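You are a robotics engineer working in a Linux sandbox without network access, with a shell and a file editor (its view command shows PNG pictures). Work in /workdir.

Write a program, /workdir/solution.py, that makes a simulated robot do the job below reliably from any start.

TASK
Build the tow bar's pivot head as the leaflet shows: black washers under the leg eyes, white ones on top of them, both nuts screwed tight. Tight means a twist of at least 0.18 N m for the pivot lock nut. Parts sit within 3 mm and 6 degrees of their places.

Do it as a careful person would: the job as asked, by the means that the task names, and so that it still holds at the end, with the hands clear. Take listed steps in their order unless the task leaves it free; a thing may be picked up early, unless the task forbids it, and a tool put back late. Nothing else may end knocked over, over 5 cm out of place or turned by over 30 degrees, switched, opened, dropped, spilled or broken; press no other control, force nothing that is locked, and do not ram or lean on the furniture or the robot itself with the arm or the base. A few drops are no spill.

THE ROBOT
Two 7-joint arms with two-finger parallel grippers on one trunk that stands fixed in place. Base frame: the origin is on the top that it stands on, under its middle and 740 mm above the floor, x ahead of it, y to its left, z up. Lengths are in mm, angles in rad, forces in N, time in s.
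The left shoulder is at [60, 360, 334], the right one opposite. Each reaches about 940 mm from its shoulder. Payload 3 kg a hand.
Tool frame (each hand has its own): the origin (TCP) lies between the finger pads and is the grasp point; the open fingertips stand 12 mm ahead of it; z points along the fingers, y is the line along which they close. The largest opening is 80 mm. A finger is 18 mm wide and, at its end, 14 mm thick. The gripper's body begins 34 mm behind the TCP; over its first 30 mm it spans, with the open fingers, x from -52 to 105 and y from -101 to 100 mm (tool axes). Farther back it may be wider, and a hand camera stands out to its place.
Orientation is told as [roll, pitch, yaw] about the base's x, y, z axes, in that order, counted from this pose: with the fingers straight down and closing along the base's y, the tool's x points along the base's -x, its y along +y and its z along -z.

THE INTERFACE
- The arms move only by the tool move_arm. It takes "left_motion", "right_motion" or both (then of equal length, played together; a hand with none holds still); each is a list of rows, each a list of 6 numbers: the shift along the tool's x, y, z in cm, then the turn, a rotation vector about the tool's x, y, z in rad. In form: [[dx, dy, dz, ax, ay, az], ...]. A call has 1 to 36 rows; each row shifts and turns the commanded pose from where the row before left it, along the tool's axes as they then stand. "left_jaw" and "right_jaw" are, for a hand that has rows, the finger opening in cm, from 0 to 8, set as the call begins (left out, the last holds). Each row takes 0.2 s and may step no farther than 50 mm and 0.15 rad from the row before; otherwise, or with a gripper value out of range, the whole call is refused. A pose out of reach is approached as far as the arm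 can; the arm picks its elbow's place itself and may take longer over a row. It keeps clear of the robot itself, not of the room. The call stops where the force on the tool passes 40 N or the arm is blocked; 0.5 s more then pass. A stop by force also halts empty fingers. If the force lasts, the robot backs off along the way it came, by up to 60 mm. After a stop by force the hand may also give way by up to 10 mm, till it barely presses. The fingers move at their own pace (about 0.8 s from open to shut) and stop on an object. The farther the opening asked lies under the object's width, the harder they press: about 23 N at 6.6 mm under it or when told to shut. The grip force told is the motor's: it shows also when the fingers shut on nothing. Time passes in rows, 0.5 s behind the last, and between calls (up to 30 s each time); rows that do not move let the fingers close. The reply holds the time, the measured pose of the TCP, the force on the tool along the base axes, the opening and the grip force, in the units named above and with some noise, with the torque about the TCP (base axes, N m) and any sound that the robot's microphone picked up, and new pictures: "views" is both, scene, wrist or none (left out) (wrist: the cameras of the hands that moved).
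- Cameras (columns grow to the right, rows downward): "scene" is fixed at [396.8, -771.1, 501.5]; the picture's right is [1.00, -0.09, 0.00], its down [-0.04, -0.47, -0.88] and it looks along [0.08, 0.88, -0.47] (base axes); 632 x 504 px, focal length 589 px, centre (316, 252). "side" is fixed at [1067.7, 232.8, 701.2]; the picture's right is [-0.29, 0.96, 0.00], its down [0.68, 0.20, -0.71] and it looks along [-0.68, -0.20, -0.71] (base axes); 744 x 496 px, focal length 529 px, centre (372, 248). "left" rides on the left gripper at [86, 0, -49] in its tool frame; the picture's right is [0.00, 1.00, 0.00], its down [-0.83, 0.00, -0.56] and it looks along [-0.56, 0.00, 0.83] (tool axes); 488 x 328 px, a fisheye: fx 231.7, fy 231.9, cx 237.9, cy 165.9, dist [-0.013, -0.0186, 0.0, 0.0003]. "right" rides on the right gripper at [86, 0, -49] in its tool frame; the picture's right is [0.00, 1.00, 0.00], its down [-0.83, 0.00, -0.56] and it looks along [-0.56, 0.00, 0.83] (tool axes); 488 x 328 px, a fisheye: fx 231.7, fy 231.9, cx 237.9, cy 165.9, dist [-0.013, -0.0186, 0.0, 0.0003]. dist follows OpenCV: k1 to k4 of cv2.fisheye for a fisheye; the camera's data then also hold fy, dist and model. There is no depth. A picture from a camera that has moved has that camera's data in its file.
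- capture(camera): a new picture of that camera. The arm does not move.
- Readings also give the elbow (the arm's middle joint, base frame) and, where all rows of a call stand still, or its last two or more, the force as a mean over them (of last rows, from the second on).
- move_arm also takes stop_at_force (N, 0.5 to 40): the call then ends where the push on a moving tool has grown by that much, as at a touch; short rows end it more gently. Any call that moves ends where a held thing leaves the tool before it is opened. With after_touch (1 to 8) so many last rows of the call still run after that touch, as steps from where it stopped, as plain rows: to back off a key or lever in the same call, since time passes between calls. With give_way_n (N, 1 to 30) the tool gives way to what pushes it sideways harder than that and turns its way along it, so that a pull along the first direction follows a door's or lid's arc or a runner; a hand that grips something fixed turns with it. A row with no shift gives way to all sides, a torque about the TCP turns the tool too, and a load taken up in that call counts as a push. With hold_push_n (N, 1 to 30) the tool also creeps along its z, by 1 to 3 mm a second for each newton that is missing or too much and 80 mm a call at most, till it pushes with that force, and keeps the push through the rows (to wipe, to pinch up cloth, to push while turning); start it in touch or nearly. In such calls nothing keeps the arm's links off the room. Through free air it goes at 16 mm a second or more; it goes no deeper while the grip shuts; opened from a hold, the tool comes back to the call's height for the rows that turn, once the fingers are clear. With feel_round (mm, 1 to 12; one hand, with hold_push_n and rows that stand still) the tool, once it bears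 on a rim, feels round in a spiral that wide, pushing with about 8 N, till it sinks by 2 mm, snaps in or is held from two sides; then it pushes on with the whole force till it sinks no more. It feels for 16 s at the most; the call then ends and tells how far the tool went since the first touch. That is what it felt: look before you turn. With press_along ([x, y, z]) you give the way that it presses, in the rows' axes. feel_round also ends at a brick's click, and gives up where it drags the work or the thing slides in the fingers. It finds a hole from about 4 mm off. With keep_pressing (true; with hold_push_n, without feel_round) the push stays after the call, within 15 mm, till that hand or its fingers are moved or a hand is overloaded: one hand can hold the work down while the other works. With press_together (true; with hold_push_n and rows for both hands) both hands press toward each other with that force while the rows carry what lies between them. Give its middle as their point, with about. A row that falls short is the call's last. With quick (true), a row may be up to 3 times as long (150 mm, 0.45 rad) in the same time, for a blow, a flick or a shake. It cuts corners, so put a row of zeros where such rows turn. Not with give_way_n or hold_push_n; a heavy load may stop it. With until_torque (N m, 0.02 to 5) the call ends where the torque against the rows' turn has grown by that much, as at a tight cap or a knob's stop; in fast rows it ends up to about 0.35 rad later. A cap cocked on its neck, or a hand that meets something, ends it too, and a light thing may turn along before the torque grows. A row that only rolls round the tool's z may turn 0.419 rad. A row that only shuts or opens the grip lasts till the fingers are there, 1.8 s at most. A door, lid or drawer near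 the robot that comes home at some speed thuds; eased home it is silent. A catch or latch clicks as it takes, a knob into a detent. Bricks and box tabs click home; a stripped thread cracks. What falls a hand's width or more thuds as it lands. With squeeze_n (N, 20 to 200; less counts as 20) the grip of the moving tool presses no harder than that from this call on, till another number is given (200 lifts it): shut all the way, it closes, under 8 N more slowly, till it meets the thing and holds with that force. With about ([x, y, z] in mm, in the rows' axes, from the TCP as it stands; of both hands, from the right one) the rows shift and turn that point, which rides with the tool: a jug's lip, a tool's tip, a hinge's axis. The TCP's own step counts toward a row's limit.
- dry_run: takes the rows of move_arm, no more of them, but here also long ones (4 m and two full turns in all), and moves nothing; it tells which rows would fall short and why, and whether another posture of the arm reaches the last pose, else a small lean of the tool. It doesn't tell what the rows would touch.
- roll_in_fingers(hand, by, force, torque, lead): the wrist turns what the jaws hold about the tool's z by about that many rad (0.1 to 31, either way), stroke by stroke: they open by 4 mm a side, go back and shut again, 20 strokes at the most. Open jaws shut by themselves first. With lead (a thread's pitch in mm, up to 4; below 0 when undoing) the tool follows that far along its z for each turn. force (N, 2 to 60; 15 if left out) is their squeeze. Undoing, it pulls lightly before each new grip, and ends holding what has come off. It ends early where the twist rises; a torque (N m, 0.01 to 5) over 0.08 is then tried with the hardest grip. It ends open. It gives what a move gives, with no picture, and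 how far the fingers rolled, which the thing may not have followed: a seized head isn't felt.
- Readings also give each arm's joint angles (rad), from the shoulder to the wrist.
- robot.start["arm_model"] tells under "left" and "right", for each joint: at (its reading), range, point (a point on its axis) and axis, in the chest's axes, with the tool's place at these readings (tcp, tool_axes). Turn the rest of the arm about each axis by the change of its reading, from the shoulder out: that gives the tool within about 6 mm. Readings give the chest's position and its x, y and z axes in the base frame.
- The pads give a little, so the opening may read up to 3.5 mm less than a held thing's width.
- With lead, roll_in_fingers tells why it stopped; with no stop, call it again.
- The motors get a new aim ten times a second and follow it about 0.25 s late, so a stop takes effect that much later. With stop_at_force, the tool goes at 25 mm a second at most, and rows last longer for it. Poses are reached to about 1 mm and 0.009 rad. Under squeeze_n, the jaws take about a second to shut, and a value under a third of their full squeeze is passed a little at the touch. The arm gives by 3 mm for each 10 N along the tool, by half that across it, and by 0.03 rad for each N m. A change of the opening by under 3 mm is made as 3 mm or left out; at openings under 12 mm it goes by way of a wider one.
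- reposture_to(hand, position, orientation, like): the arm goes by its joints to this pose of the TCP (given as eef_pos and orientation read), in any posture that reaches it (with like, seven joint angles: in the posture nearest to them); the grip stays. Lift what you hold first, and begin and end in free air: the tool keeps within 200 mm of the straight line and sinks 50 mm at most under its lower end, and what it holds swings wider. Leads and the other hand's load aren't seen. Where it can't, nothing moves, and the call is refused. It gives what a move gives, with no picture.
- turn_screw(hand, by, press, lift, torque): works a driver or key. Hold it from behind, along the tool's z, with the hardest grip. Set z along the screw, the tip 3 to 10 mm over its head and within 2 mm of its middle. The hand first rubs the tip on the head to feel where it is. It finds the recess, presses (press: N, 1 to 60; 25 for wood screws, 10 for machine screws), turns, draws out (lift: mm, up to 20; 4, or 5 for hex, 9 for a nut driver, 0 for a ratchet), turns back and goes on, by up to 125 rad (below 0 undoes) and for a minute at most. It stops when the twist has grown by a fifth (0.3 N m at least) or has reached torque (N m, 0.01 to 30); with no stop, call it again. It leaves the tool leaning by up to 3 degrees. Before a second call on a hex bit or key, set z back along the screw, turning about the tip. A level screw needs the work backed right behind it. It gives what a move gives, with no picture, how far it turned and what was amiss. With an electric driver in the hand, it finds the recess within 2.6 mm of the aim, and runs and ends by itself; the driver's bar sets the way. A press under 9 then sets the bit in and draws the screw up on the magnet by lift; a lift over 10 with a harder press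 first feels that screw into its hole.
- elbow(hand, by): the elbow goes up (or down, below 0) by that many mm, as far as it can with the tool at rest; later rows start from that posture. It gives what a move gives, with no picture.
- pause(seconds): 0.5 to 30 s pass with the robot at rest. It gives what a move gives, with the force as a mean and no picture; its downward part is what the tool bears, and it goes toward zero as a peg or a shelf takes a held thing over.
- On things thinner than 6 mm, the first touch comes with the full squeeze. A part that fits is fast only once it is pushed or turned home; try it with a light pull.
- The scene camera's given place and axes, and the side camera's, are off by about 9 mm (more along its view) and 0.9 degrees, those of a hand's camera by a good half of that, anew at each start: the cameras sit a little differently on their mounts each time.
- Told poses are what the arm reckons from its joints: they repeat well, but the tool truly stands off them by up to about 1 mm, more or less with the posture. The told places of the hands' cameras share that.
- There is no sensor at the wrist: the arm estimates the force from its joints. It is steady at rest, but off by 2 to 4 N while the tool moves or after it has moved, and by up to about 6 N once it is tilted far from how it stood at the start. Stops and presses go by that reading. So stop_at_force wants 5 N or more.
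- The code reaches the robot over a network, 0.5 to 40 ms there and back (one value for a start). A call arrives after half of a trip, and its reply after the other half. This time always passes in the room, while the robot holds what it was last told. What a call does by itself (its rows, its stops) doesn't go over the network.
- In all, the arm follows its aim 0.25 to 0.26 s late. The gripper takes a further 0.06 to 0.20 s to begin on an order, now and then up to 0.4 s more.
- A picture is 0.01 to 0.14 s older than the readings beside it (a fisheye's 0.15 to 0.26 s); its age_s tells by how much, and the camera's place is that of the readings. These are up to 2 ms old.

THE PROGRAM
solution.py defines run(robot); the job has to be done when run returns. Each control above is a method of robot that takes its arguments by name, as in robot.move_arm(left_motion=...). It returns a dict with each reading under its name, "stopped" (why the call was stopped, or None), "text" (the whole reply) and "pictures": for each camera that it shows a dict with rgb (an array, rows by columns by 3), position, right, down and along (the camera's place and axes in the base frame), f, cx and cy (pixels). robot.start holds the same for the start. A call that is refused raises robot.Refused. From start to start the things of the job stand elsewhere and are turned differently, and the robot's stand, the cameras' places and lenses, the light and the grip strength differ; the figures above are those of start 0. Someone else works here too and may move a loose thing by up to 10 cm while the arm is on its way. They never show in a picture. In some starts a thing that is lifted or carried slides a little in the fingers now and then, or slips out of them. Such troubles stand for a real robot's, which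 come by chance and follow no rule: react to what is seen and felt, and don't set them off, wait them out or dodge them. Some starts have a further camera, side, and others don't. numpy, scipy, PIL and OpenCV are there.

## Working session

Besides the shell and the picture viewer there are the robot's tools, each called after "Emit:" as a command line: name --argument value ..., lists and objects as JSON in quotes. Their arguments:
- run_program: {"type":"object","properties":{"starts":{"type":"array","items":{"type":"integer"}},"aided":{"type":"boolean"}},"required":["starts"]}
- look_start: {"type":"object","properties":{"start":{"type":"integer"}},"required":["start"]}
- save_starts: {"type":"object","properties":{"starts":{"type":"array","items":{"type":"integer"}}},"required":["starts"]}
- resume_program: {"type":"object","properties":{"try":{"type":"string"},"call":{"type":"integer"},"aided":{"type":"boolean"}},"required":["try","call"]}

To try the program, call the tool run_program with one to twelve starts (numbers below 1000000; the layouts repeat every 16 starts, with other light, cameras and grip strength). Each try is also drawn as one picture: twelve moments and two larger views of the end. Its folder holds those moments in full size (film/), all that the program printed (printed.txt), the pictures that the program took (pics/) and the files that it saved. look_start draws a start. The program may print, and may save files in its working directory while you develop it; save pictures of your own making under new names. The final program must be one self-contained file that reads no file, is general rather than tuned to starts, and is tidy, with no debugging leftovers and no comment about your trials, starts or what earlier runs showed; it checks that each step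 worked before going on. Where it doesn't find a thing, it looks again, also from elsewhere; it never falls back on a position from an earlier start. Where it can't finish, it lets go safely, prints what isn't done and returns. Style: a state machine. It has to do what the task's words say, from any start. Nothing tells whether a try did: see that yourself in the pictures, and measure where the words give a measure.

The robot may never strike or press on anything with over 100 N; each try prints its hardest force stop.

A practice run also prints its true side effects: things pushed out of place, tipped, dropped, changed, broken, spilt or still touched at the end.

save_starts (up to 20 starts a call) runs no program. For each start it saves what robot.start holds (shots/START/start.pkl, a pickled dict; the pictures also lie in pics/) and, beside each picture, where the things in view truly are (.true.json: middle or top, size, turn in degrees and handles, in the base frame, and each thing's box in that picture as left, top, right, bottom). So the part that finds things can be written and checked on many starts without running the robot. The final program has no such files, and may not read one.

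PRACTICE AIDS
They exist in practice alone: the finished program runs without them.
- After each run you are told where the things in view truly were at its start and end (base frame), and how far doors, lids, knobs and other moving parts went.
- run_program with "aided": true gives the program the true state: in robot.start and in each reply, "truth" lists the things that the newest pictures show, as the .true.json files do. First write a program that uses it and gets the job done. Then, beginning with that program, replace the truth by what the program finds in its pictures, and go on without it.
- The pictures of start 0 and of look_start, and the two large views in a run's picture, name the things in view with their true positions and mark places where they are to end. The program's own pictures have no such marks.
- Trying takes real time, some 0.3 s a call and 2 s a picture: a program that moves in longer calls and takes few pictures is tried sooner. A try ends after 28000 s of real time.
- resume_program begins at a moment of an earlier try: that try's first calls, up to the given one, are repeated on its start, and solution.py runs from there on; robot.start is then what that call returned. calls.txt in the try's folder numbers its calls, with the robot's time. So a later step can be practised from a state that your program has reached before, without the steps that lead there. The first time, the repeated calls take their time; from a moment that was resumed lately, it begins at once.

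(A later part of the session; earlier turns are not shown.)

```bash
cd /workdir; sed -n 1,420p src/c_job.py
```

```text
# ---------------------------------------------------------------------------------------------
# The job
# ---------------------------------------------------------------------------------------------

@dataclass(frozen=True)
class Step:
    """A part to be put on the yoke, in the yoke's frame."""
    kind: Kind
    x: float          # of its hole
    seat: float       # height of its underside once it is in place
    entry: float      # height of the pin, bolt or bushing that it has to fit over
    home: float       # once its underside is lower than this, it is well on
    yaw: float = 0.0


def pair(kind, seat, entry, home, splay=0.0):
    return [Step(kind, side * BOLT_X, seat, entry, home, side * splay) for side in (1, -1)]


LEG_STEPS = pair(LEG, 16, BUSHING_TOP, 21, SPLAY)
STEPS = [Step(BUMPER, 0, 12, PIN_TOP, 20),
         *pair(BUSHING, 12, BOLT_TOP, 18),
         *pair(BLACK, 12, BUSHING_TOP, 36),
         *LEG_STEPS,
         *pair(WHITE, 39, BUSHING_TOP, 46),
         Step(PLATE, 0, 43, BOLT_TOP, 46),
         *pair(WASHER, 51, BOLT_TOP, 56),
         *pair(NUT, 54, BOLT_TOP, 68)]

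# Camera places (x, y) and the hand's yaw that together cover the bench in front of the robot.
SCAN = [(525, 295, -45), (290, 130, -45), (120, -75, -45), (225, -190, -45), (420, 0, -45),
        (600, 200, -45), (330, -90, -135), (390, -305, -225), (580, -115, -225), (415, 5, -215)]
SCAN_ROUNDS = [(280, 0, 0), (215, 0, 0), (240, 50, 40), (190, 20, -60)]  # height and shift

LOWEST_TCP = BOLT_TOP - 31.5  # any lower, and the gripper's body would meet a bolt
CRAMPED = 180.0               # this near the idle arm's base, the hand cannot stand upright
THREAD_START, THREAD_LEAD = 66.2, 2.0
WRIST_SWING = 130
PLAY = 11.0                   # how much wider than a part the jaws open for it
TIGHT = 0.18


class State(Enum):
    PREPARE = auto()
    SURVEY = auto()
    CALIBRATE = auto()
    CHOOSE = auto()
    INSPECT = auto()
    GRASP = auto()
    CARRY = auto()
    INSERT = auto()
    SCREW = auto()
    TIGHTEN = auto()
    RELEASE = auto()
    PRESS = auto()
    VERIFY = auto()
    STRAIGHTEN = auto()
    HOOK = auto()
    NUDGE = auto()
    SET_DOWN = auto()
    RECOVER = auto()
    SEARCH = auto()
    LOCATE = auto()
    FINISH = auto()
    GIVE_UP = auto()


class Stuck(Exception):
    """The job cannot go on."""


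class Job:
    """One method for each state; each returns the state that follows."""

    def __init__(self, robot):
        self.robot, self.arm = robot, Arm(robot)
        self.mount, self.bench = np.zeros(6), None  # the camera's mount error, the bench's colour
        self.yoke, self.leaflet = None, None
        self.done, self.tries = 0, Counter()        # steps done, attempts within the present one
        self.scan, self.leads = [], {}              # the last survey, places where parts may lie
        self.emptied, self.ruled_out = [], []       # where parts were taken, or looked for in vain
        self.sought = STEPS[0].kind                 # the kind of part that is being fetched
        self.kind, self.part = self.sought, None    # how it lies, and where
        self.close_ups, self.looks = [], 0
        self.grip, self.held = Grip(0), None         # how it is taken, its place in the hand
        self.felt_home = False
        self.flats = NUT.width                      # the jaws' opening on the nut's flats
        self.leg = None                             # the place of a leg that stands askew
        self.faults = []

    def run(self):
        state = State.PREPARE
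        while state:
            state = watch(self, state)  #D
            try:
                state = getattr(self, state.name.lower())()
            except (Stuck, self.robot.Refused) as trouble:
                self.faults.append(str(trouble))
                state = None if state is State.GIVE_UP else State.GIVE_UP

    # ----- what the states share -----

    @property
    def step(self):
        return STEPS[self.done]

    def attempt(self, what, limit):
        """Counts an attempt within the present step and tells how many came before it."""
        self.tries[what] += 1
        if self.tries[what] > limit:
            raise Stuck(f"could not {what}")
        return self.tries[what] - 1

    def seat_of(self, step):
        return np.array([*point_of(self.yoke, (step.x, 0, step.seat)), self.yoke[3] + step.yaw, 0, 0])

    def bodies(self, steps):
        return [point_of(self.seat_of(step), step.kind.hull) for step in steps]

    def obstacles(self):
        fixed = [step for step in STEPS[:self.done] if self.leg is None or step != self.leg_step()]
        points = [ROBOT_POINTS, *(body[len(body) // 2::3] for body in self.bodies(fixed))]
        if self.yoke is not None:
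            points.append(point_of(self.yoke, YOKE_POINTS))
        if self.leaflet:
            points.append(leaflet_points(*self.leaflet))
        return np.vstack(points)

    def under_legs(self, point, margin):
        """Whether a point of the bench is within that margin of where the legs go."""
        return np.hypot(*(np.vstack(self.bodies(LEG_STEPS))[:, :2] - point[:2]).T).min() < margin

    def on_bench(self, point):
        """Whether a point lies where the work is done: within reach and before the leaflet."""
        if self.leaflet and (point[:3] - self.leaflet[0]) @ self.leaflet[1] > -10:
            return False
        return apart(point, SHOULDER) < REACH + 30 and apart(point, OTHER_SHOULDER) > 85

    def holds(self):
        return -3.5 < self.arm.width - self.grip.width < 2.5

    def underside(self):
        return self.arm.p[2] + self.arm.axes[2] @ self.held[:3]

    def picture(self):
        """The last picture, less what the part in the hand hides."""
        picture = Picture(self.arm.shot, self.mount, self.bench)
        if self.held is None:
            return picture
        return picture.without(picture.silhouette(self.arm.p + point_of(self.held, self.kind.hull) @ self.arm.axes.T))

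    def loose_in(self, picture):
        """The same picture, less what is on the yoke by now and could be taken for the part sought."""
        hidden = np.zeros(picture.clear.shape, bool)
        for step, body in zip(STEPS, self.bodies(STEPS[:self.done])):
            if step.kind is PLATE:
                hidden &= ~picture.silhouette(body * (1, 1, 0) + DECK * UP)
            elif step.kind is self.sought or {step.kind.colour, self.sought.colour}.isdisjoint({"red", "orange"}):
                hidden |= picture.silhouette(body)
        plate, tube, *bolts = (picture.silhouette(point_of(self.yoke, body)) for body in YOKE_BODIES)
        return picture.without(hidden | np.any(bolts, axis=0)).on_dark(plate | tube)

    def on_deck(self, point):
        """Whether a point lies over the yoke's tube or the top plate."""
        x, y, _ = (point - self.yoke[:3]) @ axes_of(self.yoke)
        return -30 < y < 170 and abs(x) < (80 if y < 50 else 30)

    def way_to(self, goal, opening, then=()):
        """A path to the goal that clears the room and that the arm can follow, or None."""
        if not all(map(within_reach, (goal, *then))):
            return None
        here, room, boxes = self.arm.pose, self.obstacles(), hand_boxes(opening)
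        if clearance(goal, boxes, room) < 3 or any(clearance(pose, boxes, above_tips(pose, room)) < 2 for pose in then):
            return None
        lowest = 65
        if self.held is not None:
            load = point_of(self.held, self.kind.hull)
            boxes = np.vstack([boxes, [[load.min(axis=0), load.max(axis=0)]]])
            lowest = max(lowest, 50 - load[:, 2].min())
        heights = sorted({max(here.p[2], goal.p[2], z) for z in (lowest, lowest + 45, 200)})
        ways = [[here.at(z), goal.at(z)] for z in heights]
        if self.yoke is not None:
            hub, middle = point_of(self.yoke, (0, 0, heights[-1])), easy_yaw(self.yoke)
            turn = [Pose(hub, np.clip(end.yaw, middle - 145, middle + 145), end.lean)
                    for end in (here, goal)]
            ways.append([here.at(hub[2]), *turn, goal.at(hub[2])])
        least = min(7, *(clearance(pose, boxes, room) - 1 for pose in (here, goal)))
        for way in ways:
            if (all(clearance(pose, boxes, room) > max(least, 1) for pose in between(way, 15, 8))
                    and self.arm.can_go([*way, goal, *then])):
                return [*way, goal]
        return None

    def travel(self, goal, opening=None, then=(), look=True):
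        """Goes to the goal, if there is a way, and takes a picture there."""
        if self.held is not None and not self.holds():
            return False
        self.arm.take_place()
        way = self.way_to(goal, opening or self.arm.width, then)
        jaws = {"left_jaw": opening / 10} if opening else {}
        pace = 40 if self.held is None else 25
        return bool(way) and self.arm.move(*way, look=look, step=pace, **jaws)

    def look_at(self, target, height, angles, yaw=None, unlike=None):
        """A picture of the target from the first side and angle that the hand can take up."""
        yaw = self.arm.pose.yaw if yaw is None else yaw
        turns = (0, -30, 30, -60, 60, -90, 90, -120, 120, -150, 150, 180)
        poses = [wound(view(target, yaw + turn, height + lift, angle, aside))
                 for aside, lift, angle, turn in product((0, 35, -35), (0, 50), angles, turns)]
        for pose in sorted(poses, key=grazes_mast):
            sight = unit(pose.p + pose.axes @ LENS - target)
            if unlike and sight @ unit(unlike.p - target) > np.cos(np.radians(18)):
                continue
            if self.travel(pose):
                return self.picture()
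        return None

    def look_twice(self, target, height, angles, yaw=None):
        """Pictures of the target from up to two directions."""
        first = self.look_at(target, height, angles, yaw)
        second = first and self.look_at(target, height, angles[::-1], unlike=first)
        return [picture for picture in (first, second) if picture]

    def leads_for(self, kind):
        """The places, each with a score, at which a part of that kind may still lie."""
        if kind not in self.leads:
            self.leads[kind] = []
            self.add_leads(kind, list(map(self.loose_in, self.scan)), 0.03, self.emptied)
        return self.leads[kind]

    def add_leads(self, kind, pictures, least, barred=()):
        found = [(place, score if form is kind else score / 2) for form in (kind, *FALLEN.get(kind, ()))
                 for place, score in finds(pictures, form, 5) + finds(pictures, form, 8, DECK, self.on_deck)]
        self.leads_for(kind).extend(
            (place, score) for place, score in found
            if score > least and self.on_bench(place) and all(apart(place, at) > 22 for at in barred))

    def drop_leads(self, place):
        self.leads[self.sought] = [lead for lead in self.leads_for(self.sought) if apart(lead[0], place) > 22]

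    def rule_out(self, *places):
        for place in places:
            self.ruled_out.append(place)
            self.drop_leads(place)
        return State.CHOOSE

    def follow_yoke(self, pictures):
        """Corrects the yoke's place by these pictures; tells whether they show it there."""
        yoke, share = fit(pictures, YOKE, self.yoke, YOKE.leeway(1.5, 0, 0.6))
        note("  yoke", (yoke - self.yoke)[[0, 1, 3]], share, pic=True)  #D
        if share > 0.35:
            self.yoke = yoke
        return share > 0.35

    def take_up(self, place):
        """Notes that the part at this place is in the hand now."""
        arm = self.arm
        self.held = place_from((place[:3] - arm.p) @ arm.axes, arm.axes.T @ axes_of(place))
        self.drop_leads(self.part)
        self.emptied.append(self.part)

    def let_go(self):
        self.arm.set_jaws(max(self.grip.width + PLAY, self.arm.width))
        self.held = None

    # ----- finding the yoke -----

    def prepare(self):
        self.arm.park_other()
        self.arm.set_jaws(60)
        return State.SURVEY

    def survey(self):
        """Takes pictures all over the bench, each round from other places."""
        earlier = self.attempt("find the next part", 6) + (self.done > 0)
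        height, *shift = SCAN_ROUNDS[earlier % len(SCAN_ROUNDS)]
        shots = []
        for x, y, yaw in SCAN:
            if self.travel(view(np.array([x + shift[0], y + shift[1], 0.0]), yaw, height, 0)):
                shots.append(self.arm.shot)
            else: note("no survey from", x, y)  #D
        if not shots:
            return State.SURVEY
        if self.bench is None:
            self.bench = bench_colour(shots)
        self.scan = [Picture(shot, self.mount, self.bench) for shot in shots]
        self.leads, self.emptied, self.ruled_out = {}, [], []
        return State.CALIBRATE if self.yoke is None else State.CHOOSE

    def calibrate(self):
        """Measures the yoke's place and the camera's mount together, from three sides."""
        rough, score = best(finds(self.scan, YOKE, 1))
        if score < 0.15:
            return State.SURVEY
        self.yoke = rough * (1, 1, 0, 1, 0, 0)
        self.leaflet = find_leaflet(self.scan, self.yoke)
        target = point_of(self.yoke, (0, 40, 30))
        sides = [[self.look_at(target, height, [angle], self.yoke[3] + turn) for height, angle in views]
                 for turn, views in ((-180, ((200, 22), (135, 30))), (-90, ((200, 38), (140, 28))),
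                                     (0, ((200, 22), (135, 30))))]
        high, low = ([picture for picture in row if picture] for row in zip(*sides))
        far = [p for p in self.scan if apart(p.p, target) < 260 and p.shows(p.project(target))]

        def scene(pictures):
            return lambda at: [(p.with_mount(at[6:]), YOKE.edges, at[:6]) for p in pictures]

        guess, spread = np.append(self.yoke, self.mount), [10, 10, 0, 3, 0, 0, 6, 6, 6, 0.6, 0.6, 0.6]
        values = adjust(scene(far + high), guess, spread, (14, 14, 14, 10, 8, 6))[0]
        values, share = adjust(scene(far + high + low), guess, spread, (8, 6, 4, 3, 2, 1.5, 1.5), values)
        note("calibrated", self.yoke[[0, 1, 3]], values, share, len(high), len(low), self.bench)  #D
        if share < 0.6:
            self.yoke = None
            return State.SURVEY
        self.yoke, self.mount = values[:6], values[6:]
        self.scan = [picture.with_mount(self.mount) for picture in self.scan + high]
        self.leaflet = find_leaflet(self.scan, self.yoke) or self.leaflet
        note("leaflet", *(self.leaflet or ()))  #D
        return State.CHOOSE

    # ----- fetching a part -----

    def choose(self):
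        """Picks the likeliest place of the next part, or of a washer that the legs would cover."""
        if self.done == len(STEPS):
            return State.FINISH
        self.looks = 0
        if self.step == LEG_STEPS[0]:
            self.sought = WASHER
            self.part, score = best(lead for lead in self.leads_for(WASHER) if self.under_legs(lead[0], 40))
            if score > 0.15:
                return State.INSPECT
        self.sought = self.step.kind
        self.part, score = best(self.leads_for(self.sought))
        note(self.sought.name, [(round(s, 2), *p[:2].round().astype(int).tolist()) for p, s in sorted(self.leads[self.sought], key=lambda l: -l[1])[:3]])  #D
        if self.part is None or score < 0.12 and (self.emptied or len(self.ruled_out) > 10):
            return State.SURVEY
        return State.INSPECT

    def inspect(self):
        """Measures the part from two sides, and makes sure that it is what it seemed."""
        sought, middle = self.sought, self.sought.bounds.mean(axis=0)
        self.attempt(f"make out a {sought.name}", 90)
        facing = bearing(-axes_of(self.part)[:, 2]) if tilt_of(self.part) > 20 else self.arm.pose.yaw
        yaw, self.looks = facing + (0, 60, -60, 180)[self.looks], self.looks + 1
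        first = self.look_at(point_of(self.part, middle), 160, (22, 32, 42), yaw)
        if not first:
            return self.rule_out(self.part)
        first, roughs = self.loose_in(first), {}
        for kind in (sought, *FALLEN.get(sought, ())):
            near = [m for m in blobs(first, kind, self.part[2], 12) if apart(m, self.part) < 25]
            roughs[kind] = best(make_out(first, kind, m) for m in [self.part[:3], *near])
        rough, score = best(roughs.values())
        second = score > 0.04 and self.look_at(point_of(rough, middle), 115, (42, 20, 48), unlike=first)
        if not second:
            note("  nothing there", score, pic=True)  #D
            self.add_leads(sought, [first], 0.12, self.ruled_out)
            return self.rule_out(self.part)
        self.close_ups = [first, self.loose_in(second)]
        fits = {kind: measure(self.close_ups, kind, roughs[kind][0]) for kind in roughs}
        self.kind, quality = best((kind, fits[kind][1] - 0.15 * (kind is not sought)) for kind in fits)
        if quality > 1.05:
            self.drop_leads(self.part)
            self.part = fits[self.kind][0]
            self.leads_for(sought).append((self.part, 1.0))
            return State.GRASP
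        if quality > 0.6 and self.looks < 3 + (quality > 0.9):
            self.part = rough
            return State.INSPECT
        self.add_leads(sought, self.close_ups, 0.12, self.ruled_out)
        return self.rule_out(self.part, rough)

    def grasps(self):
        """Grips and the hand's poses for them, those with most room for the hand first."""
        kind, place = self.kind, self.part
        grips, turn, origin = kind.grips, place[3], point_of(place, kind.tips * UP)
        if kind is NUT:
            turn = flats_of_nut(self.close_ups, place)
        elif kind.thin and tilt_of(place) > 8:
            turn, grips = bearing(axes_of(place)[:, 2]), [Grip(kind.width, side) for side in (0, 180)]
            drop = kind.width / 2 * np.sin(np.radians(tilt_of(place)))
            origin = place[:3] + 6 * heading(turn) - min(4, drop - 1) * UP
        room, ranked = self.obstacles(), []
        for grip, lean in product(grips, (0, -25, -45) + (7, 14) * (kind is not self.sought)):
            yaw = turn + grip.side
            foot = origin + axes_of(place) @ (0, grip.y, grip.rise) + grip.shift * heading(yaw)
            pose = wound(Pose(foot, yaw, lean))
            pose = pose.moved(pose.axes @ (9 * np.sign(lean) * kind.thin, 0, TIP))
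            ranked.append((self.drawbacks(grip, pose, foot, room), grip, pose))
        return [entry[1:] for entry in sorted(ranked, key=lambda entry: entry[0])]

    def drawbacks(self, grip, pose, foot, room):
        """A cost for all that speaks against taking the part in this way."""
        kind, usual, opening = self.kind, self.kind.grips[0], grip.width + PLAY
        across = np.linspace(grip.width / 2 + 3, opening / 2 + 15, 8)
        prints = grid(np.linspace(-10, 10, 9), np.append(across, -across), [self.part[2] - foot[2]])
        in_the_way = clutter(self.close_ups, foot + prints @ Pose(foot, pose.yaw).axes.T)
        return (in_the_way + 0.7 * ramp(in_the_way, 0.03, 0.15) * (foot[2] < LEVELS[-1])
                + 0.1 * crowding(self.close_ups + self.scan, hand_at(pose))
                + 0.3 * ramp(clearance(pose, hand_boxes(opening), above_tips(pose, room)), 25, 3)
                + 1.2 * abs(axes_of(self.part)[:, 2] @ pose.axes[:, 1])
                + abs(grip.y - usual.y) / 90 + 0.1 * bool(grip.shift) + grip.rise / 15
                + 0.4 * (grip.width != usual.width) + 0.25 * (kind is LEG and grip.side > 0)
                - pose.lean / (40 if pose.lean < 0 else 100) + abs(pose.yaw - self.arm.pose.yaw) / 2000
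                + 0.7 * self.tries[self.mark(grip, pose)])

    def spot(self):
        return tuple(np.round(self.part[:2] / 40))

    def mark(self, grip, pose):
        """What tells one way of coming down on the part from the others."""
        return self.spot(), grip.y, round(pose.yaw / 15) % 12

    def grasp(self):
        """Comes down on the part by touch and grips it."""
        if self.attempt(f"grip the {self.sought.name}", 40) % 7 == 6 and self.tries[self.spot()] > 3:
            return State.NUDGE
        kind, arm = self.kind, self.arm
        for self.grip, pose in self.grasps():
```

```bash
cd /workdir; sed -n 420,830p src/c_job.py
```

```text
        for self.grip, pose in self.grasps():
            way_up = UP if kind.thin else pose.axes[:, 2]
            if self.travel(pose.moved(35 * way_up), self.grip.width + PLAY, [pose.moved(max(-kind.tips, 0) * UP)]):
                break
        else:
            return State.HOOK if kind.thin and self.part[2] < LEVELS[-1] + 2 and tilt_of(self.part) < 5 else State.NUDGE
        place, share = fit([self.picture()], kind, self.part, kind.leeway(1.5, 0, 1))
        note("  above", pose.p, pose.yaw, pose.lean, "moved", place - self.part, share, pic=True)  #D
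        if share < 0.33 or apart(place, self.part) > 3:
            return State.CHOOSE
        pose, self.part = pose.moved(place[:3] - self.part[:3]), place
        if arm.home_in(pose.moved(28 * way_up)) and not arm.lower(19, way_up, step=3):
            arm.lower(9, way_up, step=1)
        note("  down", arm.p - pose.p, bool(arm.reply["stopped"]), arm.reply["left_contact_force"])  #D
        leeway = 6 if not kind.thin and kind is not self.sought else 2.2 + max(-kind.tips, 0) * (tilt_of(place) < 8)
        if arm.p[2] - pose.p[2] > leeway:
            self.tries.update([self.spot(), self.mark(self.grip, pose)])
            arm.move(pose.moved(35 * way_up), step=10)
            return State.CHOOSE
        if arm.reply["stopped"] or arm.p[2] > pose.p[2] + 1.2:
            arm.take_place()
            arm.move(arm.pose.moved(0.4 * UP))
        arm.set_jaws(0, gently=kind.thin)
        self.take_up(place)
        note("  gripped", arm.width, arm.reply["left_grip_force"], self.held)  #D
        self.held[1], self.held[4] = 0, 0
        self.held[3] = 30 * round(self.held[3] / 30) if kind.period else 0
        if not self.holds():
            self.tries.update([self.spot(), self.mark(self.grip, pose)])
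            return State.RECOVER
        arm.move(arm.pose.moved(15 * way_up), step=5)
        return State.CARRY if kind is self.step.kind and abs(self.held[5]) < 8 else State.SET_DOWN

    # ----- putting it on -----

    def see_in_hand(self, picture, leeway):
        """Finds the part between the fingers; tells the share of its edges that fit."""
        inside = picture.in_hand(self.arm.p, self.arm.axes)
        spread = np.array(self.kind.leeway(1, 0.5, 1, 2)) * leeway
        place, share = fit([inside], self.kind, self.held, spread, (2 * leeway + 1, 2.5, 2, 1.5))
        note("  in hand", place, "moved", place - self.held, share)  #D
        return place, share

    def hand_over_seat(self, height):
        """The hand's poses that hold the part level over its seat, its underside at that height."""
        origin = point_of(self.yoke, (self.step.x, 0, height))
        if self.kind.period:
            yaws = self.step.yaw - self.held[3] + np.arange(0, 360, self.kind.period)
        else:
            yaws = (180 if self.step.x > 0 else 0) + np.array([0, -15, 15, -30, 30, 180])
        poses = [Pose(origin, self.yoke[3] + yaw, self.held[5]) for yaw in yaws]
        return [wound(pose.moved(-pose.axes @ self.held[:3])) for pose in poses]

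    def carry(self):
        """Brings the part over its seat, and checks its place in the hand and the yoke's."""
        self.attempt(f"bring the {self.kind.name} to the yoke", 16)
        if not any(map(self.travel, self.hand_over_seat(BOLT_TOP + 10))):
            return State.SET_DOWN
        picture = self.picture()
        held, share = self.see_in_hand(picture, 1)
        if share < 0.4:
            held, share = best([(held, share), self.see_in_hand(picture, 3), self.see_in_hand(picture, 6)])
        if share > 0.3:
            self.held = held
        if share <= 0.3 or abs(held[5]) > (4 if self.kind is NUT else 8):
            return State.SET_DOWN
        return State.INSERT if self.follow_yoke([picture]) else State.LOCATE

    def insert(self):
        """Lowers the part over its pin or bolt, feeling for the hole where it catches."""
        self.attempt(f"fit the {self.kind.name}", 8)
        step, arm, self.felt_home = self.step, self.arm, False
        above = min(self.hand_over_seat(step.entry + 3), key=lambda pose: abs(pose.yaw - arm.pose.yaw))
        clear = above.moved((BOLT_TOP - step.entry) * UP)
        bottom = max(above.p[2] - (step.entry + 3 - step.seat) - 1.5, LOWEST_TCP)
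        if step.entry < BOLT_TOP and arm.move(clear, step=8):
            arm.lower(BOLT_TOP - step.entry - 3, step=4)
        if self.holds() and not arm.reply["stopped"] and arm.home_in(above):
            for again in range(3):
                if again:
                    arm.feel_for_hole(3)
                    note("  felt", self.underside(), (arm.p - above.p)[:2], arm.reply["left_contact_force"])  #D
                for reach, pace in ((6, 1), (80, 2)):
                    left = arm.pose.p[2] - bottom
                    if left > 0.3 and self.holds() and arm.lower(min(reach, left), step=pace):
                        break
                note("  lowered", self.underside(), bool(arm.reply["stopped"]), arm.reply["left_contact_force"], (arm.p - above.p)[:2])  #D
                if not self.holds():
                    break
                if self.underside() < step.home and (again or step.kind is not NUT):
                    self.felt_home = True
                    return State.SCREW if step.kind is NUT else State.RELEASE
        if not self.holds():
            return State.RECOVER
        arm.move(arm.pose.at(clear.p[2]), step=5)
        return State.CARRY

    def turn_nut(self, angle, **controls):
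        """Turns the nut on by up to that angle, with a new grip first if the wrist needs room."""
        arm, middle = self.arm, easy_yaw(self.arm.p)
        if arm.pose.yaw - (middle - WRIST_SWING) < 12:
            arm.set_jaws(NUT.width + PLAY)
            arm.roll(-60 * ((middle + WRIST_SWING - arm.pose.yaw) // 60))
            arm.set_jaws(0)
        return arm.roll(min(angle, arm.pose.yaw - (middle - WRIST_SWING)), THREAD_LEAD, **controls)

    def jaws_forced(self, by):
        """Whether the nut, by holding fast, has forced the jaws so far apart."""
        self.flats = min(self.flats, self.arm.width)
        return self.arm.width > self.flats + by

    def screw(self):
        """Runs the nut down till it is nearly on its washer."""
        self.flats = self.arm.width
        left = (min(self.underside(), THREAD_START) - self.step.seat - 0.7) / THREAD_LEAD * 360
        while left > 2 and self.holds() and not self.jaws_forced(0.5):
            self.attempt("run the nut down", 120)
            left -= self.turn_nut(left, until_torque=0.2)
            note("  stroke", left, self.underside(), self.arm.width, self.arm.reply["left_contact_force"], self.arm.reply["stopped"])  #D
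        return State.TIGHTEN

    def tighten(self):
        """Turns on in small steps till the nut forces the jaws apart, and measures the twist."""
        arm, earlier = self.arm, self.attempt("tighten the nut", 12)
        for _ in range(250):
            if arm.width < NUT.width - 4:
                self.felt_home = False
                return State.RECOVER
            if self.jaws_forced(0.7):
                break
            self.turn_nut(4)
        spread, twist = arm.width - self.flats, arm.twist()
        arm.set_jaws(NUT.width + PLAY)
        twist -= arm.twist()
        note("  tight", _, twist, spread, self.flats, self.underside())  #D
        if twist < TIGHT + 0.07 and earlier < 5:
            arm.roll(-4.5 * spread - 2)
            arm.set_jaws(0)
            return State.TIGHTEN
        if twist < TIGHT:
            self.faults.append(f"a nut took a twist of only {twist:.2f} N m")
        return State.RELEASE

    def release(self):
        self.let_go()
        return State.PRESS if self.kind is WHITE else State.VERIFY

    def press(self):
        """Pushes the washer home with the fingertips, which also feel whether it is there."""
        arm, seated = self.arm, self.step.seat + self.kind.height + TIP
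        arm.move(arm.pose.at(seated + 9), step=8)
        arm.set_jaws(28)
        for again in range(3):
            if again:
                arm.feel_for_hole(2.5)
            if arm.lower(arm.pose.p[2] - seated + 3.5):
                arm.move(arm.pose.moved(-3 * UP), step=1)
            note("  pressed", arm.p[2] - seated, arm.reply["left_contact_force"])  #D
            if arm.p[2] < seated + 1.9:
                break
        rise = arm.p[2] - seated
        self.felt_home = rise < 1.9
        return State.VERIFY if rise > -2.2 else State.SEARCH

    def verify(self):
        """Looks whether the part sits in its place, and the leg on that side points its way."""
        step, kind = self.step, self.kind
        earlier = self.attempt(f"see the {kind.name} in its place", 12)
        self.arm.move(self.arm.pose.at(max(self.arm.pose.p[2], BOLT_TOP) + 25), step=10)
        target = point_of(self.yoke, (step.x, 0, step.seat + kind.height))
        yaw = self.yoke[3] + (180 if step.x > 0 else 0) + (0, 30, -30)[earlier % 3]
        pictures = self.look_twice(target, 170 - target[2], (38, 26, 14), yaw)
        if not pictures or not self.follow_yoke(pictures):
            return State.LOCATE
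        self.leg = self.askew_leg(pictures)
        if self.leg is not None and earlier < 4:
            return State.STRAIGHTEN
        seat = self.seat_of(step)
        place, quality = assess(pictures, kind, seat, kind.leeway(1.5, 1, 3, 2))
        note("  seated", place - seat, quality, self.felt_home)  #D
        if quality < 0.65 or place[2] > seat[2] + 2.5 or not self.felt_home:
            guesses = (seat + np.append(rise * UP, (0, 0, 0)) for rise in range(4, 25, 4))
            caught, merit = best(assess(pictures, kind, guess, kind.leeway(2, 2, 4, 5)) for guess in guesses)
            note("  caught?", caught - seat, merit)  #D
            if merit > max(quality + 0.1, 0.85) and caught[2] > seat[2] + 3:
                self.part, self.close_ups = caught, pictures
                return State.GRASP
            if quality < 0.72 and earlier < 2:
                return State.VERIFY
            if quality < (0.5 if self.felt_home else 0.72):
                return State.SEARCH
        if self.leg is not None:
            self.faults.append("a leg stands askew")
        self.done, self.ruled_out, self.leg = self.done + 1, [], None
        self.tries.clear()
        return State.CHOOSE

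    def leg_step(self):
        """The step that has put a leg on the present step's bolt, if any has."""
        return next((step for step in LEG_STEPS if step.x == self.step.x and step in STEPS[:self.done + 1]), None)

    def askew_leg(self, pictures):
        """The place of the leg on the present step's bolt, if it does not point its way."""
        if not self.leg_step():
            return None
        seat = self.seat_of(self.leg_step())
        guesses = (seat + (0, 0, 0, turn, 0, 0) for turn in range(-24, 25, 6))
        leg, quality = best(assess(pictures, LEG, guess, LEG.leeway(0.7, 1, 3, 2)) for guess in guesses)
        note("  leg", leg - seat, quality)  #D
        return leg if quality > 0.7 and abs(leg[3] - seat[3]) > 3 else None

    # ----- when something is amiss -----

    def straighten(self):
        """Takes a leg by its shank and swings it to where it belongs."""
        arm, grip = self.arm, (0, -62, LEG.tips + TIP)
        swing = self.seat_of(self.leg_step())[3] - self.leg[3]
        now = self.leg * (1, 1, 1, 1, 0, 0)
        for side in (90, -90):
            start = wound(Pose(point_of(now, grip), now[3] + side))
            end = Pose(point_of(now + (0, 0, 0, swing, 0, 0), grip), start.yaw + swing)
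            if self.travel(start.back(25), LEG.width + 14, then=[start, end], look=False):
                if not arm.lower(25, step=3):
                    arm.set_jaws(0, gently=True)
                    arm.move(end, step=2)
                    arm.set_jaws(LEG.width + PLAY)
                break
        return State.VERIFY

    def hooks(self, opening, lean):
        """The hand's poses with one fingertip in a ring's hole and bare ground up to the other one."""
        strips = [grid(np.sign(lean) * spaced(-10, 4, 2), y + spaced(0, 8, 2), [0])
                  for y in np.arange(self.kind.radius + 7, opening + 8, 7)]
        room, boxes, poses = self.obstacles(), hand_boxes(opening), []
        for yaw, side in product(range(0, 360, 5), (1, -1)):
            pose = wound(Pose(self.part[:3], yaw, lean))
            lane = pose.p + np.array(strips) * (1, side, 1) @ Pose(pose.p, yaw).axes.T
            if clutter(self.close_ups, lane).max() < 0.12:
                poses.append(pose.moved(pose.axes @ (9 * np.sign(lean), side * (opening / 2 + 7), TIP)))
        return sorted(filter(within_reach, poses), key=lambda pose: -clearance(pose, boxes, room))[:12]

    def hook(self):
        """Draws a ring that the hand cannot get at to itself by the hole, and grips it by the wall."""
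        if self.attempt(f"get at the {self.kind.name}", 12) % 3 == 2:
            return State.NUDGE
        arm = self.arm
        ways = ((pose, opening) for lean in (-35, 17, -45, -48) for opening in (30, 80)
                for pose in self.hooks(opening, lean))
        pose = next((pose for pose, opening in ways
                     if self.travel(pose.moved(25 * UP), opening, then=[pose], look=False)), None)
        if pose is None:
            return State.NUDGE
        if arm.home_in(pose.moved(9 * UP)) and not arm.lower(5, step=1):
            arm.lower(6, step=1)
        note("  touch", pose.p, pose.yaw, pose.lean, arm.width, arm.p - pose.p, arm.reply["left_contact_force"])  #D
        arm.set_jaws(0, gently=True)
        note("  shut", arm.p - pose.p, arm.reply["left_contact_force"], arm.width)  #D
        wall = self.kind.radius - np.hypot(*self.kind.border[:, :2].T).min()
        self.take_up(self.part + np.append(unit((pose.p - self.part[:3]) * (1, 1, 0))
                                           * (apart(pose.p, self.part) - self.kind.radius + wall / 2), (0, 0, 0)))
        self.grip = Grip(wall)
        arm.move(arm.pose.moved(25 * UP), step=4)
        return State.SET_DOWN if self.holds() else State.RECOVER

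    def slides(self, top):
        """Shifts that would take the part out into the open, the best first."""
        room = self.obstacles()
        room = room[room[:, 2] > self.part[2] + 2, :2]
        ways = np.array([heading(angle) for angle in range(0, 360, 20)])
        tracks = top + np.array([8, 16, 24, 32])[:, None] * ways[:, None]
        free = np.linalg.norm(tracks[..., None, :2] - room, axis=-1).min(axis=-1).clip(0, 70).mean(axis=1)
        ends = tracks[:, -1:] * (1, 1, 0) + self.patch()
        return 32 * ways[np.argsort(20 * clutter(self.close_ups, ends) - free)]

    def nudge(self):
        """Presses the shut fingertips on a part that cannot be gripped, and slides it."""
        earlier = self.attempt(f"move the {self.sought.name} into the open", 10)
        arm, top = self.arm, point_of(self.part, (0, self.kind.grips[0].y, self.kind.height))
        headroom = point_of(self.part, self.kind.hull)[:, 2].max() - top[2] + 12
        slides, yaws = np.roll(self.slides(top)[:8], -2 * earlier, axis=0), self.yoke[3] + np.arange(0, 360, 15)
        for lean, slide, yaw in product((0, -30), slides, yaws):
            pose = wound(Pose(top, yaw, lean)).back(TIP)
            if self.travel(pose.moved(headroom * UP), 1, [pose.moved(t * slide) for t in (0, 0.5, 1)], look=False):
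                if arm.lower(headroom + 6):
                    arm.move(arm.pose.moved(-1.5 * UP), arm.pose.moved(slide - 1.5 * UP), step=3, stop_at_force=14)
                note("  nudged", pose.p, pose.yaw, lean, slide, arm.p - pose.p, arm.reply["left_contact_force"])  #D
                arm.move(arm.pose.moved(25 * UP), step=8)
                arm.set_jaws(self.kind.width + PLAY)
                self.drop_leads(self.part)
                return State.SEARCH
        return self.rule_out(self.part)

    def patch(self):
        """Points that cover the ground that the part and the fingers need."""
        radius = np.linalg.norm(self.kind.hull[:, :2] - (0, self.kind.grips[0].y), axis=1).max() + 24
        points = grid(spaced(-radius, radius, 4), spaced(-radius, radius, 4), [0])
        return points[np.linalg.norm(points, axis=1) < radius]

    def bare_spots(self):
        """Places well apart that the last survey showed bare, the roomiest and nearest first."""
        spots = point_of(self.yoke, grid(np.arange(-340, 341, 20), np.arange(-140, 141, 20), [0]))
        room, boxes, chosen = self.obstacles(), hand_boxes(60), []
        spots = spots[clutter(self.scan, spots[:, None] + self.patch()) < 0.04]
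        around = clutter(self.scan, spots[:, None] + grid(spaced(-80, 80, 5), spaced(-80, 80, 5), [0]))
        for spot in spots[np.argsort(around + np.linalg.norm(spots - self.arm.p, axis=1) / 4000)]:
            if (apart(spot, OTHER_SHOULDER) > CRAMPED + 50 and apart(spot, SHOULDER) < REACH - 70
                    and self.on_bench(spot) and all(apart(spot, other) > 40 for other in chosen)
                    and not (LEG_STEPS[0] in STEPS[:self.done + 1] and self.under_legs(spot, 65))
                    and any(clearance(Pose(spot + TIP * UP, self.yoke[3] + turn), boxes, room) > 15
                            for turn in (0, 90, 180))):
                chosen.append(spot)
        return chosen

    def hand_laying(self, spot, yaw):
        """The hand's pose that lays the part on the spot: level, or tipped up if it has fallen over."""
        fallen = self.kind is not self.sought and self.grip.width == self.kind.width
        for lean in np.linspace(max(self.held[5] - 90 * fallen, -54), 0, 28):
            pose = wound(Pose(spot, yaw, lean))
            load = point_of(self.held, self.kind.hull) @ pose.axes.T
            middle = pose.axes @ point_of(self.held, (0, self.kind.grips[0].y, self.kind.height / 2))
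            pose = pose.moved(-np.append(middle[:2], load[:, 2].min()))
            if hand_at(pose)[:, 2].min() > 6:
                break
        return pose

    def set_down(self):
        """Lays the part on a bare spot, to be gripped anew when it is due."""
        self.attempt(f"lay the {self.kind.name} down", 10)
        arm, patch = self.arm, self.patch()
        for allowed, spot in product((0, 6, 40), self.bare_spots()[:8]):
            picture = self.look_at(spot, 150, (16, 28))
            if not picture or np.nansum(seen([picture], "clutter", spot + patch)) > 0.05 * len(patch):
                continue
            poses = [self.hand_laying(spot, arm.pose.yaw + turn) for turn in sorted(range(-180, 180, 15), key=abs)]
            note("  spot", spot, [crowding([picture, *self.scan], hand_at(pose)) for pose in poses])  #D
            poses = [pose for pose in poses if crowding([picture, *self.scan], hand_at(pose)) <= allowed]
            if any(self.travel(pose.moved(25 * UP), then=[pose.moved(5 * UP)], look=False) for pose in poses):
                arm.lower(31)
                note("  set down", spot, arm.p, arm.pose.yaw, arm.pose.lean, bool(arm.reply["stopped"]))  #D
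                place = place_from(arm.p + arm.axes @ self.held[:3], arm.axes @ axes_of(self.held))
                self.leads_for(self.sought).append((place * (1, 1, 0, 1, 0, 0), 1.1))
                self.let_go()
                arm.move(arm.pose.back(40), step=10)
                return State.CHOOSE
        if self.holds():
            raise Stuck(f"found no bare spot for the {self.kind.name}")
        return State.RECOVER

    def recover(self):
        """Opens the hand, which has missed or lost the part."""
        self.attempt(f"keep hold of the {self.kind.name}", 10)
        note("  recover", self.arm.p, self.arm.width, extra=self.arm.reply)  #D
        self.felt_home = False
        if self.kind is self.step.kind and apart(self.arm.p, self.seat_of(self.step)) < 6 + np.hypot(self.grip.y, self.grip.shift):
            return State.RELEASE
        self.let_go()
        self.arm.move(self.arm.pose.back(40), step=10)
        return State.SEARCH

    def search(self):
        """Looks about below the hand for a part that is no longer where it was."""
        self.attempt(f"find the {self.kind.name} again", 12)
        self.arm.move(self.arm.pose.at(max(self.arm.pose.p[2], BOLT_TOP + 25)), step=10)
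        pictures = self.look_twice(self.arm.p * (1, 1, 0), 230, (32, 20, 8))
        self.add_leads(self.sought, [self.loose_in(picture) for picture in pictures], 0.04)
        self.emptied, self.ruled_out = self.emptied + [self.arm.p], []
        note("  looked about", pic=True)  #D
        return State.CHOOSE

    def locate(self):
        """Finds the yoke anew where it is no longer seen in its place."""
        yaw = self.yoke[3] - 90 * (self.attempt("find the yoke again", 6) % 3)
        pictures = self.look_twice(point_of(self.yoke, (0, 40, 30)), 230, (30, 20, 8), yaw)
        guesses = [self.yoke, *(place * (1, 1, 0, 1, 0, 0) for place, _ in finds(pictures, YOKE, 3))]
        yoke, share = best(fit(pictures, YOKE, guess, YOKE.leeway(8, 0, 4), (10, 7, 5, 3, 2, 1.5))
                           for guess in guesses if pictures)
        note("  located", yoke, share, pic=True)  #D
        if share < 0.5:
            return State.RECOVER if self.held is not None and not self.holds() else State.LOCATE
        self.yoke = yoke
        return State.VERIFY if self.held is None else State.CARRY

    # ----- the end -----

    def finish(self):
        self.arm.move(self.arm.pose.at(220))
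        if self.faults:
            print("The pivot head is put together, but", " and ".join(self.faults))
        else:
            print("The pivot head is built and both nuts are tight.")

    def give_up(self):
        print(f"Stopped: {'; '.join(self.faults)}.",
              "Not done:", ", ".join(step.kind.name for step in STEPS[self.done:]))
        if self.held is not None and self.holds():
            self.arm.lower(max(self.underside(), 0) + 2, step=3)
        self.let_go()
        self.arm.move(self.arm.pose.at(max(self.arm.pose.p[2], 200)), step=15)


def run(robot):
    robot = Spy(robot)  #D
    Job(robot).run()
```

```bash
cd /workdir; sed -n 1,330p src/a_vision.py
```

```text
import copy
from collections import Counter
from dataclasses import dataclass, replace
from enum import Enum, auto
from functools import cached_property
from itertools import product

import cv2
import numpy as np
from scipy.spatial.transform import Rotation

# ---------------------------------------------------------------------------------------------
# Geometry
# ---------------------------------------------------------------------------------------------

UP = np.array([0.0, 0.0, 1.0])


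def unit(v):
    return v / (np.linalg.norm(v, axis=-1, keepdims=True) + 1e-12)


def heading(angle):
    return np.array([np.cos(np.radians(angle)), np.sin(np.radians(angle)), 0.0])


def bearing(v):
    return float(np.degrees(np.arctan2(v[1], v[0])))


def wrap(angle, period=360.0):
    return (angle + period / 2) % period - period / 2


def apart(a, b):
    """Distance in the ground plan."""
    return float(np.hypot(a[0] - b[0], a[1] - b[1]))


def ramp(value, low, high):
    return np.clip((value - low) / (high - low), 0.0, 1.0)


def grid(*axes):
    return np.array(list(product(*axes)), float)


def axes_of(place):
    """Axes of a place [x, y, z, yaw, tilt about x, tilt about y], or of several."""
    place = np.asarray(place)
    tilt = Rotation.from_rotvec(place[..., [4, 5, 5]] * (1, 1, 0), degrees=True)
    return (tilt * Rotation.from_rotvec(place[..., 3:4] * UP, degrees=True)).as_matrix()


def point_of(place, local):
    return place[:3] + np.asarray(local, float) @ axes_of(place).T


def place_from(origin, axes):
    hinge = np.cross(UP, axes[:, 2])
    tilt = unit(hinge) * np.arctan2(np.linalg.norm(hinge), axes[2, 2])
    yaw = bearing(Rotation.from_rotvec(-tilt).apply(axes[:, 0]))
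    return np.array([*origin, yaw, *np.degrees(tilt[:2])])


def tilt_of(place):
    return float(np.hypot(place[4], place[5]))


# ---------------------------------------------------------------------------------------------
# The things of the job
# ---------------------------------------------------------------------------------------------

ALWAYS, FAR, NEAR = 0, 1, -1  # on which side of a thing, seen from the camera, an edge shows


def circle(radius, z, shows=ALWAYS, x=0.0, y=0.0, count=32):
    """Edge points as rows of point, tangent and side. A negative radius makes a hole."""
    angle = 2 * np.pi * (np.arange(count) + 0.5) / count
    return np.array([[x + abs(radius) * c, y + abs(radius) * s, z,
                      -s * np.sign(radius), c * np.sign(radius), 0, shows]
                     for c, s in zip(np.cos(angle), np.sin(angle))])


def lines(corners, z, shows=ALWAYS, count=12):
    """Edge points along corners that are listed with the material on their left."""
    corners = np.column_stack([corners, np.broadcast_to(z, len(corners))])
    return np.array([[*(a + t * (b - a)), *unit(b - a), shows]
                     for a, b in zip(corners, corners[1:])
                     for t in np.linspace(0.08, 0.92, count)])


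def rectangle(half, front, back):
    return [(-half, front), (half, front), (half, back), (-half, back), (-half, front)]


def arc(radius, angles):
    return [radius * heading(angle)[:2] for angle in angles]


def lying(profile, length, count):
    """Outline of a prism that lies along y, from the upper half of its cross-section."""
    across, rise = np.transpose(profile)
    outline = []
    for end, (side, shows) in product((1, -1), ((1, FAR), (-1, NEAR))):
        corners, z = [(end * x, end * length / 2) for x in across], rise.max() + side * rise
        outline += [lines(corners, z, shows, count),
                    lines([corners[-1], corners[-1] * np.array([1, -1])], z[-1], shows)]
    return outline


@dataclass(frozen=True)
class Grip:
    """A way to take a thing."""
    width: float        # between the pads
    side: float = 0.0   # the hand's yaw, counted from the thing's own
    y: float = 0.0      # where along the thing
    shift: float = 0.0  # of the fingers along their width, to get past a neighbour
    rise: float = 0.0   # of the fingers over their usual height, to keep the hand off a bolt


def grips(width, sides=range(0, 360, 15), spots=(0,), shifts=(0,), rises=(0,)):
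    return tuple(Grip(width, side, y, shift, rise) for rise, y, shift, side in product(rises, spots, shifts, sides))


@dataclass(eq=False)
class Kind:
    """A kind of thing. Its origin lies on its underside, on the axis of its hole."""
    name: str
    colour: str
    height: float
    outline: list            # edges at which its colour ends
    radius: float            # of the blob that it makes in a picture
    details: tuple = ()      # further edges
    middle: float = 0.0      # y of the blob
    period: float = 0.0      # turn after which it looks the same; 0 if round
    level: float = 0.0       # height at which it is usually laid out
    tips: float = 0.0        # height of the fingertips over its underside, if nothing stops them
    grips: tuple = ()        # the ways to take it, the best first
    lies: bool = False       # on its side, so that it looks the same when rolled about its y

    @property
    def thin(self):
        return self.height < 5

    @property
    def width(self):
        return self.grips[0].width

    @cached_property
    def border(self):
        return np.vstack(self.outline)

    @cached_property
    def edges(self):
        return np.vstack([*self.outline, *self.details])

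    @cached_property
    def hull(self):
        """Points that span its body."""
        return np.vstack([self.edges[:, :3] * (1, 1, 0) + z * UP for z in (0, self.height)])

    @cached_property
    def bounds(self):
        return np.array([self.hull.min(axis=0), self.hull.max(axis=0)])

    def leeway(self, shift, rise, turn, tilt=0):
        return [shift, shift, rise, turn if self.period else 0, tilt, tilt]


LEVELS = (0.0, 4.0, 13.0)  # bench, tray floor, tray rails
DECK = 51.0                # top of the yoke's tube, and of the top plate
TALLEST = 37.0             # top of the tallest loose part
BOLT_X, BOLT_TOP, PIN_TOP, BUSHING_TOP = 46.0, 73.0, 32.0, 43.0
SPLAY, ASIDE = 18.0, (0, 5, -5)
YOKE_PLATE = [(-32, 68), (-78.1, 22), (-78.1, -32.2), (78.1, -32.2), (78.1, 22), (32, 68)]
HEXAGON = arc(13.8, range(0, 361, 60))
THRUST_EDGES = [circle(22.9, 2.8, FAR), circle(22.9, 1.4, NEAR),
                circle(-12.5, 3.1, FAR), circle(-12.4, 1.8, NEAR)]

YOKE = Kind("yoke", "grey", 30, radius=90, middle=45, period=360,
            outline=[lines(YOKE_PLATE, 10.7, FAR), lines(YOKE_PLATE, 0.0, NEAR),
                     lines(rectangle(25.05, 48.6, 164.9), 47.8, FAR)],
            details=(lines(rectangle(20.15, 92.85, 107.15), DECK, count=8),
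                     circle(6.4, BOLT_TOP, x=-BOLT_X, count=24),
                     circle(6.4, BOLT_TOP, x=BOLT_X, count=24)))
BUMPER = Kind("red bumper", "red", 28, radius=15, level=4, tips=19, grips=grips(24, rises=(0, 3)),
              outline=[circle(12.9, 27.2, FAR), circle(12.8, 0.6, NEAR)],
              details=(circle(-5.45, 27.3, count=20),))
BUSHING = Kind("bushing", "orange", 31, radius=14, level=4, tips=21, grips=grips(24, rises=(0, 4)),
               outline=[circle(11.8, 30.6, FAR), circle(11.65, 0.4, NEAR)],
               details=(circle(11.95, 30.2, NEAR), circle(-8.3, 30.35)))
BLACK = Kind("black thrust washer", "dark", 4, THRUST_EDGES, radius=23, level=13, tips=-3.5, grips=grips(46))
WHITE = Kind("white thrust washer", "white", 4, THRUST_EDGES, radius=23, level=13, tips=-2.2, grips=grips(46))
LEG = Kind("leg eye", "grey", 23, radius=23, period=360, level=4, tips=14,
           outline=[circle(22.5, 22.5, count=40)[np.r_[0:25, 35:40]],
                    circle(-12.95, 22.6, FAR), circle(-12.9, 21.2, NEAR),
                    lines([(-12.3, -22), (-12.3, -91.8), (12.3, -91.8), (12.3, -22)], 22.6)],
           grips=grips(25, (-90, 90), (-34, -47, -60)) + grips(45, [*range(-45, 46, 15), *range(135, 226, 15)]))
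PLATE = Kind("top plate", "green", 8, radius=65, period=180, level=13, tips=0.5,
             outline=[lines(rectangle(72, -25, 25), 7.7, FAR), lines(rectangle(72, -25, 25), 0.3, NEAR),
                      circle(-8.6, 8, FAR, x=-BOLT_X), circle(-8.6, 8, FAR, x=BOLT_X)],
             grips=grips(50, (0, 180), shifts=(0, 20, -20)))
WASHER = Kind("bolt washer", "grey", 3, radius=15, tips=-3, grips=grips(30, shifts=ASIDE),
              outline=[circle(14.3, 3.0, FAR), circle(14.55, 1.7, NEAR),
                       circle(-8.85, 2.9, FAR), circle(-8.75, 1.85, NEAR)])
NUT = Kind("lock nut", "blue", 16, radius=11, level=4, tips=5,
           outline=[circle(11.1, 15.15), circle(-8.25, 15.7, FAR), circle(-8.2, 14.8, NEAR)],
           grips=grips(24, range(30, 390, 60)))

# How the parts that can topple look when they have.
ROUND = range(18, 163, 12)


def toppled(name, colour, height, profile, length, count=1):
    """A part that lies on its side, to be taken across or by its ends."""
    ways = grips(24, (-90, 90), shifts=ASIDE) + grips(length, (0, 180), shifts=ASIDE, rises=(0, 6, height - 13))
    return Kind(name, colour, height, lying(profile, length, count), radius=15, period=180, tips=7, grips=ways,
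                lies=True)


FALLEN = {
    BUMPER: [toppled("fallen red bumper", "red", 26, arc(12.9, ROUND), 27.6)],
    BUSHING: [toppled("fallen bushing", "orange", 24, arc(11.9, ROUND), 30.6)],
    NUT: [toppled("fallen lock nut", "grey", 24, arc(13.8, range(0, 181, 60)), 15, 6),
          Kind("upturned lock nut", "grey", 16, [lines(HEXAGON, 15, FAR, 6), lines(HEXAGON, 1, NEAR, 6)],
               details=(circle(-8, 16),), radius=13, period=60, tips=7, grips=grips(24, range(0, 360, 60)))]}


# ---------------------------------------------------------------------------------------------
# Seeing
# ---------------------------------------------------------------------------------------------

FINGER_ROW = 235                          # the fingers stand in a hand's picture below this row
BENCH_TINT = np.array([1.21, 1.0, 0.77])  # the bench top's colour under white light


def sample(image, pixels, method=cv2.INTER_LINEAR):
    pixels = np.asarray(pixels, np.float32)
    flat = pixels.reshape(-1, *pixels.shape[-2:])
    values = cv2.remap(image, flat[..., 0], flat[..., 1], method)
    return values.reshape(pixels.shape[:-1] + image.shape[2:])


class Picture:
    """A picture of a hand camera, with the camera's mount error taken out of its place."""

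    def __init__(self, data, mount, bench):
        u, _, vt = np.linalg.svd(np.array([data["right"], data["down"], data["along"]]).T)
        self.told = np.array(data["position"], float), u @ vt
        self.focal = np.array([data["f"], data["fy"]])
        self.centre = np.array([data["cx"], data["cy"]])
        self.bend = np.append(data["dist"][::-1], 1.0)
        self.rgb = cv2.GaussianBlur(data["rgb"].astype(np.float32), (0, 0), 0.6)
        self.bench = bench
        self.n = data.get("n")  #D
        self.clear = np.zeros(self.rgb.shape[:2], np.uint8)  # what lens and fingers leave free
        cv2.circle(self.clear, self.centre.astype(int), 228, 1, -1)
        self.clear[:4] = self.clear[FINGER_ROW:] = 0
        self.set_mount(mount)

    def set_mount(self, mount):
        position, axes = self.told
        self.p = position + axes @ mount[:3]
        self.R = axes @ Rotation.from_rotvec(mount[3:], degrees=True).as_matrix()

    def with_mount(self, mount):
        other = copy.copy(self)
        other.set_mount(mount)
        return other

    @cached_property
    def colours(self):
        """For each colour name, how well each pixel fits it, from 0 to 1."""
        red, green, blue = np.moveaxis(np.log((self.rgb + 3) / (self.bench + 3) * BENCH_TINT), 2, 0)
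        r, b = red - green, blue - green
        cool = ramp(b - r, -0.38, -0.18)
        maps = {"red": ramp(r, 0.65, 0.95) * ramp(b - r, -1.9, -1.6) * ramp(red, -0.9, -0.5),
                "green": ramp(-r, 0.06, 0.18) * ramp(-b, 0.0, 0.1),
                "blue": ramp(b - r, 0.02, 0.25)}
        near_red = cv2.dilate(maps["red"] * ramp(b, -0.5, -0.3), np.ones((7, 7), np.uint8))
        maps["orange"] = ramp(r, 0.23, 0.35) * ramp(b, -0.35, -0.5) * (1 - near_red)
        maps["grey"] = cool * (1 - maps["green"]) * ramp(b - r, 0.4, 0.2)
        maps["dark"] = maps["grey"] * ramp(green, 0.3, -0.05)
        maps["white"] = maps["grey"] * ramp(green, 0.0, 0.3)
        maps["ground"] = (1 - cool) * ramp(r, 0.38, 0.28)
        yellow = ramp(cv2.GaussianBlur(b, (0, 0), 1.0), -0.55, -0.85)
        steps = [np.hypot(*np.gradient(cv2.GaussianBlur(image, (0, 0), 1.0))) for image in (green, yellow / 2)]
        maps["clutter"] = np.maximum(ramp(np.maximum(*steps), 0.025, 0.08), 1 - maps["ground"])
        return {name: image.astype(np.float32) for name, image in maps.items()}

    def project(self, points):
        q = (points - self.p) @ self.R
        off = np.hypot(q[..., 0], q[..., 1]) + 1e-9
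        angle = np.arctan2(off, q[..., 2])
        scale = angle * np.polyval(self.bend, angle ** 2) / off
        return q[..., :2] * scale[..., None] * self.focal + self.centre

    def shows(self, pixels):
        row, column = (np.clip(pixels[..., 1 - k], 0, self.clear.shape[k] - 1).round().astype(int)
                       for k in (0, 1))
        return self.clear[row, column] > 0

    def silhouette(self, points):
        """The pixels that a body spanned by these points covers, with a margin."""
        mask, hull = np.zeros_like(self.clear), cv2.convexHull(self.project(points).round().astype(np.int32))
        return cv2.polylines(cv2.fillConvexPoly(mask, hull, 1), [hull], True, 1, 7) > 0

    def without(self, hidden):
        """The same picture, less these pixels."""
        other = copy.copy(self)
        other.clear = self.clear * ~hidden
        return other

    def on_dark(self, area):
        """The same picture, with the dark surface that fills most of an area counted as ground."""
        light, other = self.rgb[..., 1] + 3, copy.copy(self)
        if (area & (self.clear > 0)).any():
            usual = np.percentile(light[area & (self.clear > 0)], 40)
            dull = (area * ramp(light / usual, 1.8, 1.4) * self.colours["grey"]).astype(np.float32)
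            other.colours = dict(self.colours, grey=self.colours["grey"] - dull,
                                 ground=np.maximum(self.colours["ground"], dull))
        return other

    def in_hand(self, origin, axes):
        """The same picture in the hand's frame, with the room between the fingers counted in."""
        other = copy.copy(self)
        other.p, other.R = (self.p - origin) @ axes, axes.T @ self.R
        other.clear = np.zeros_like(self.clear)
        other.clear[4:-4, 20:-20] = 1
```

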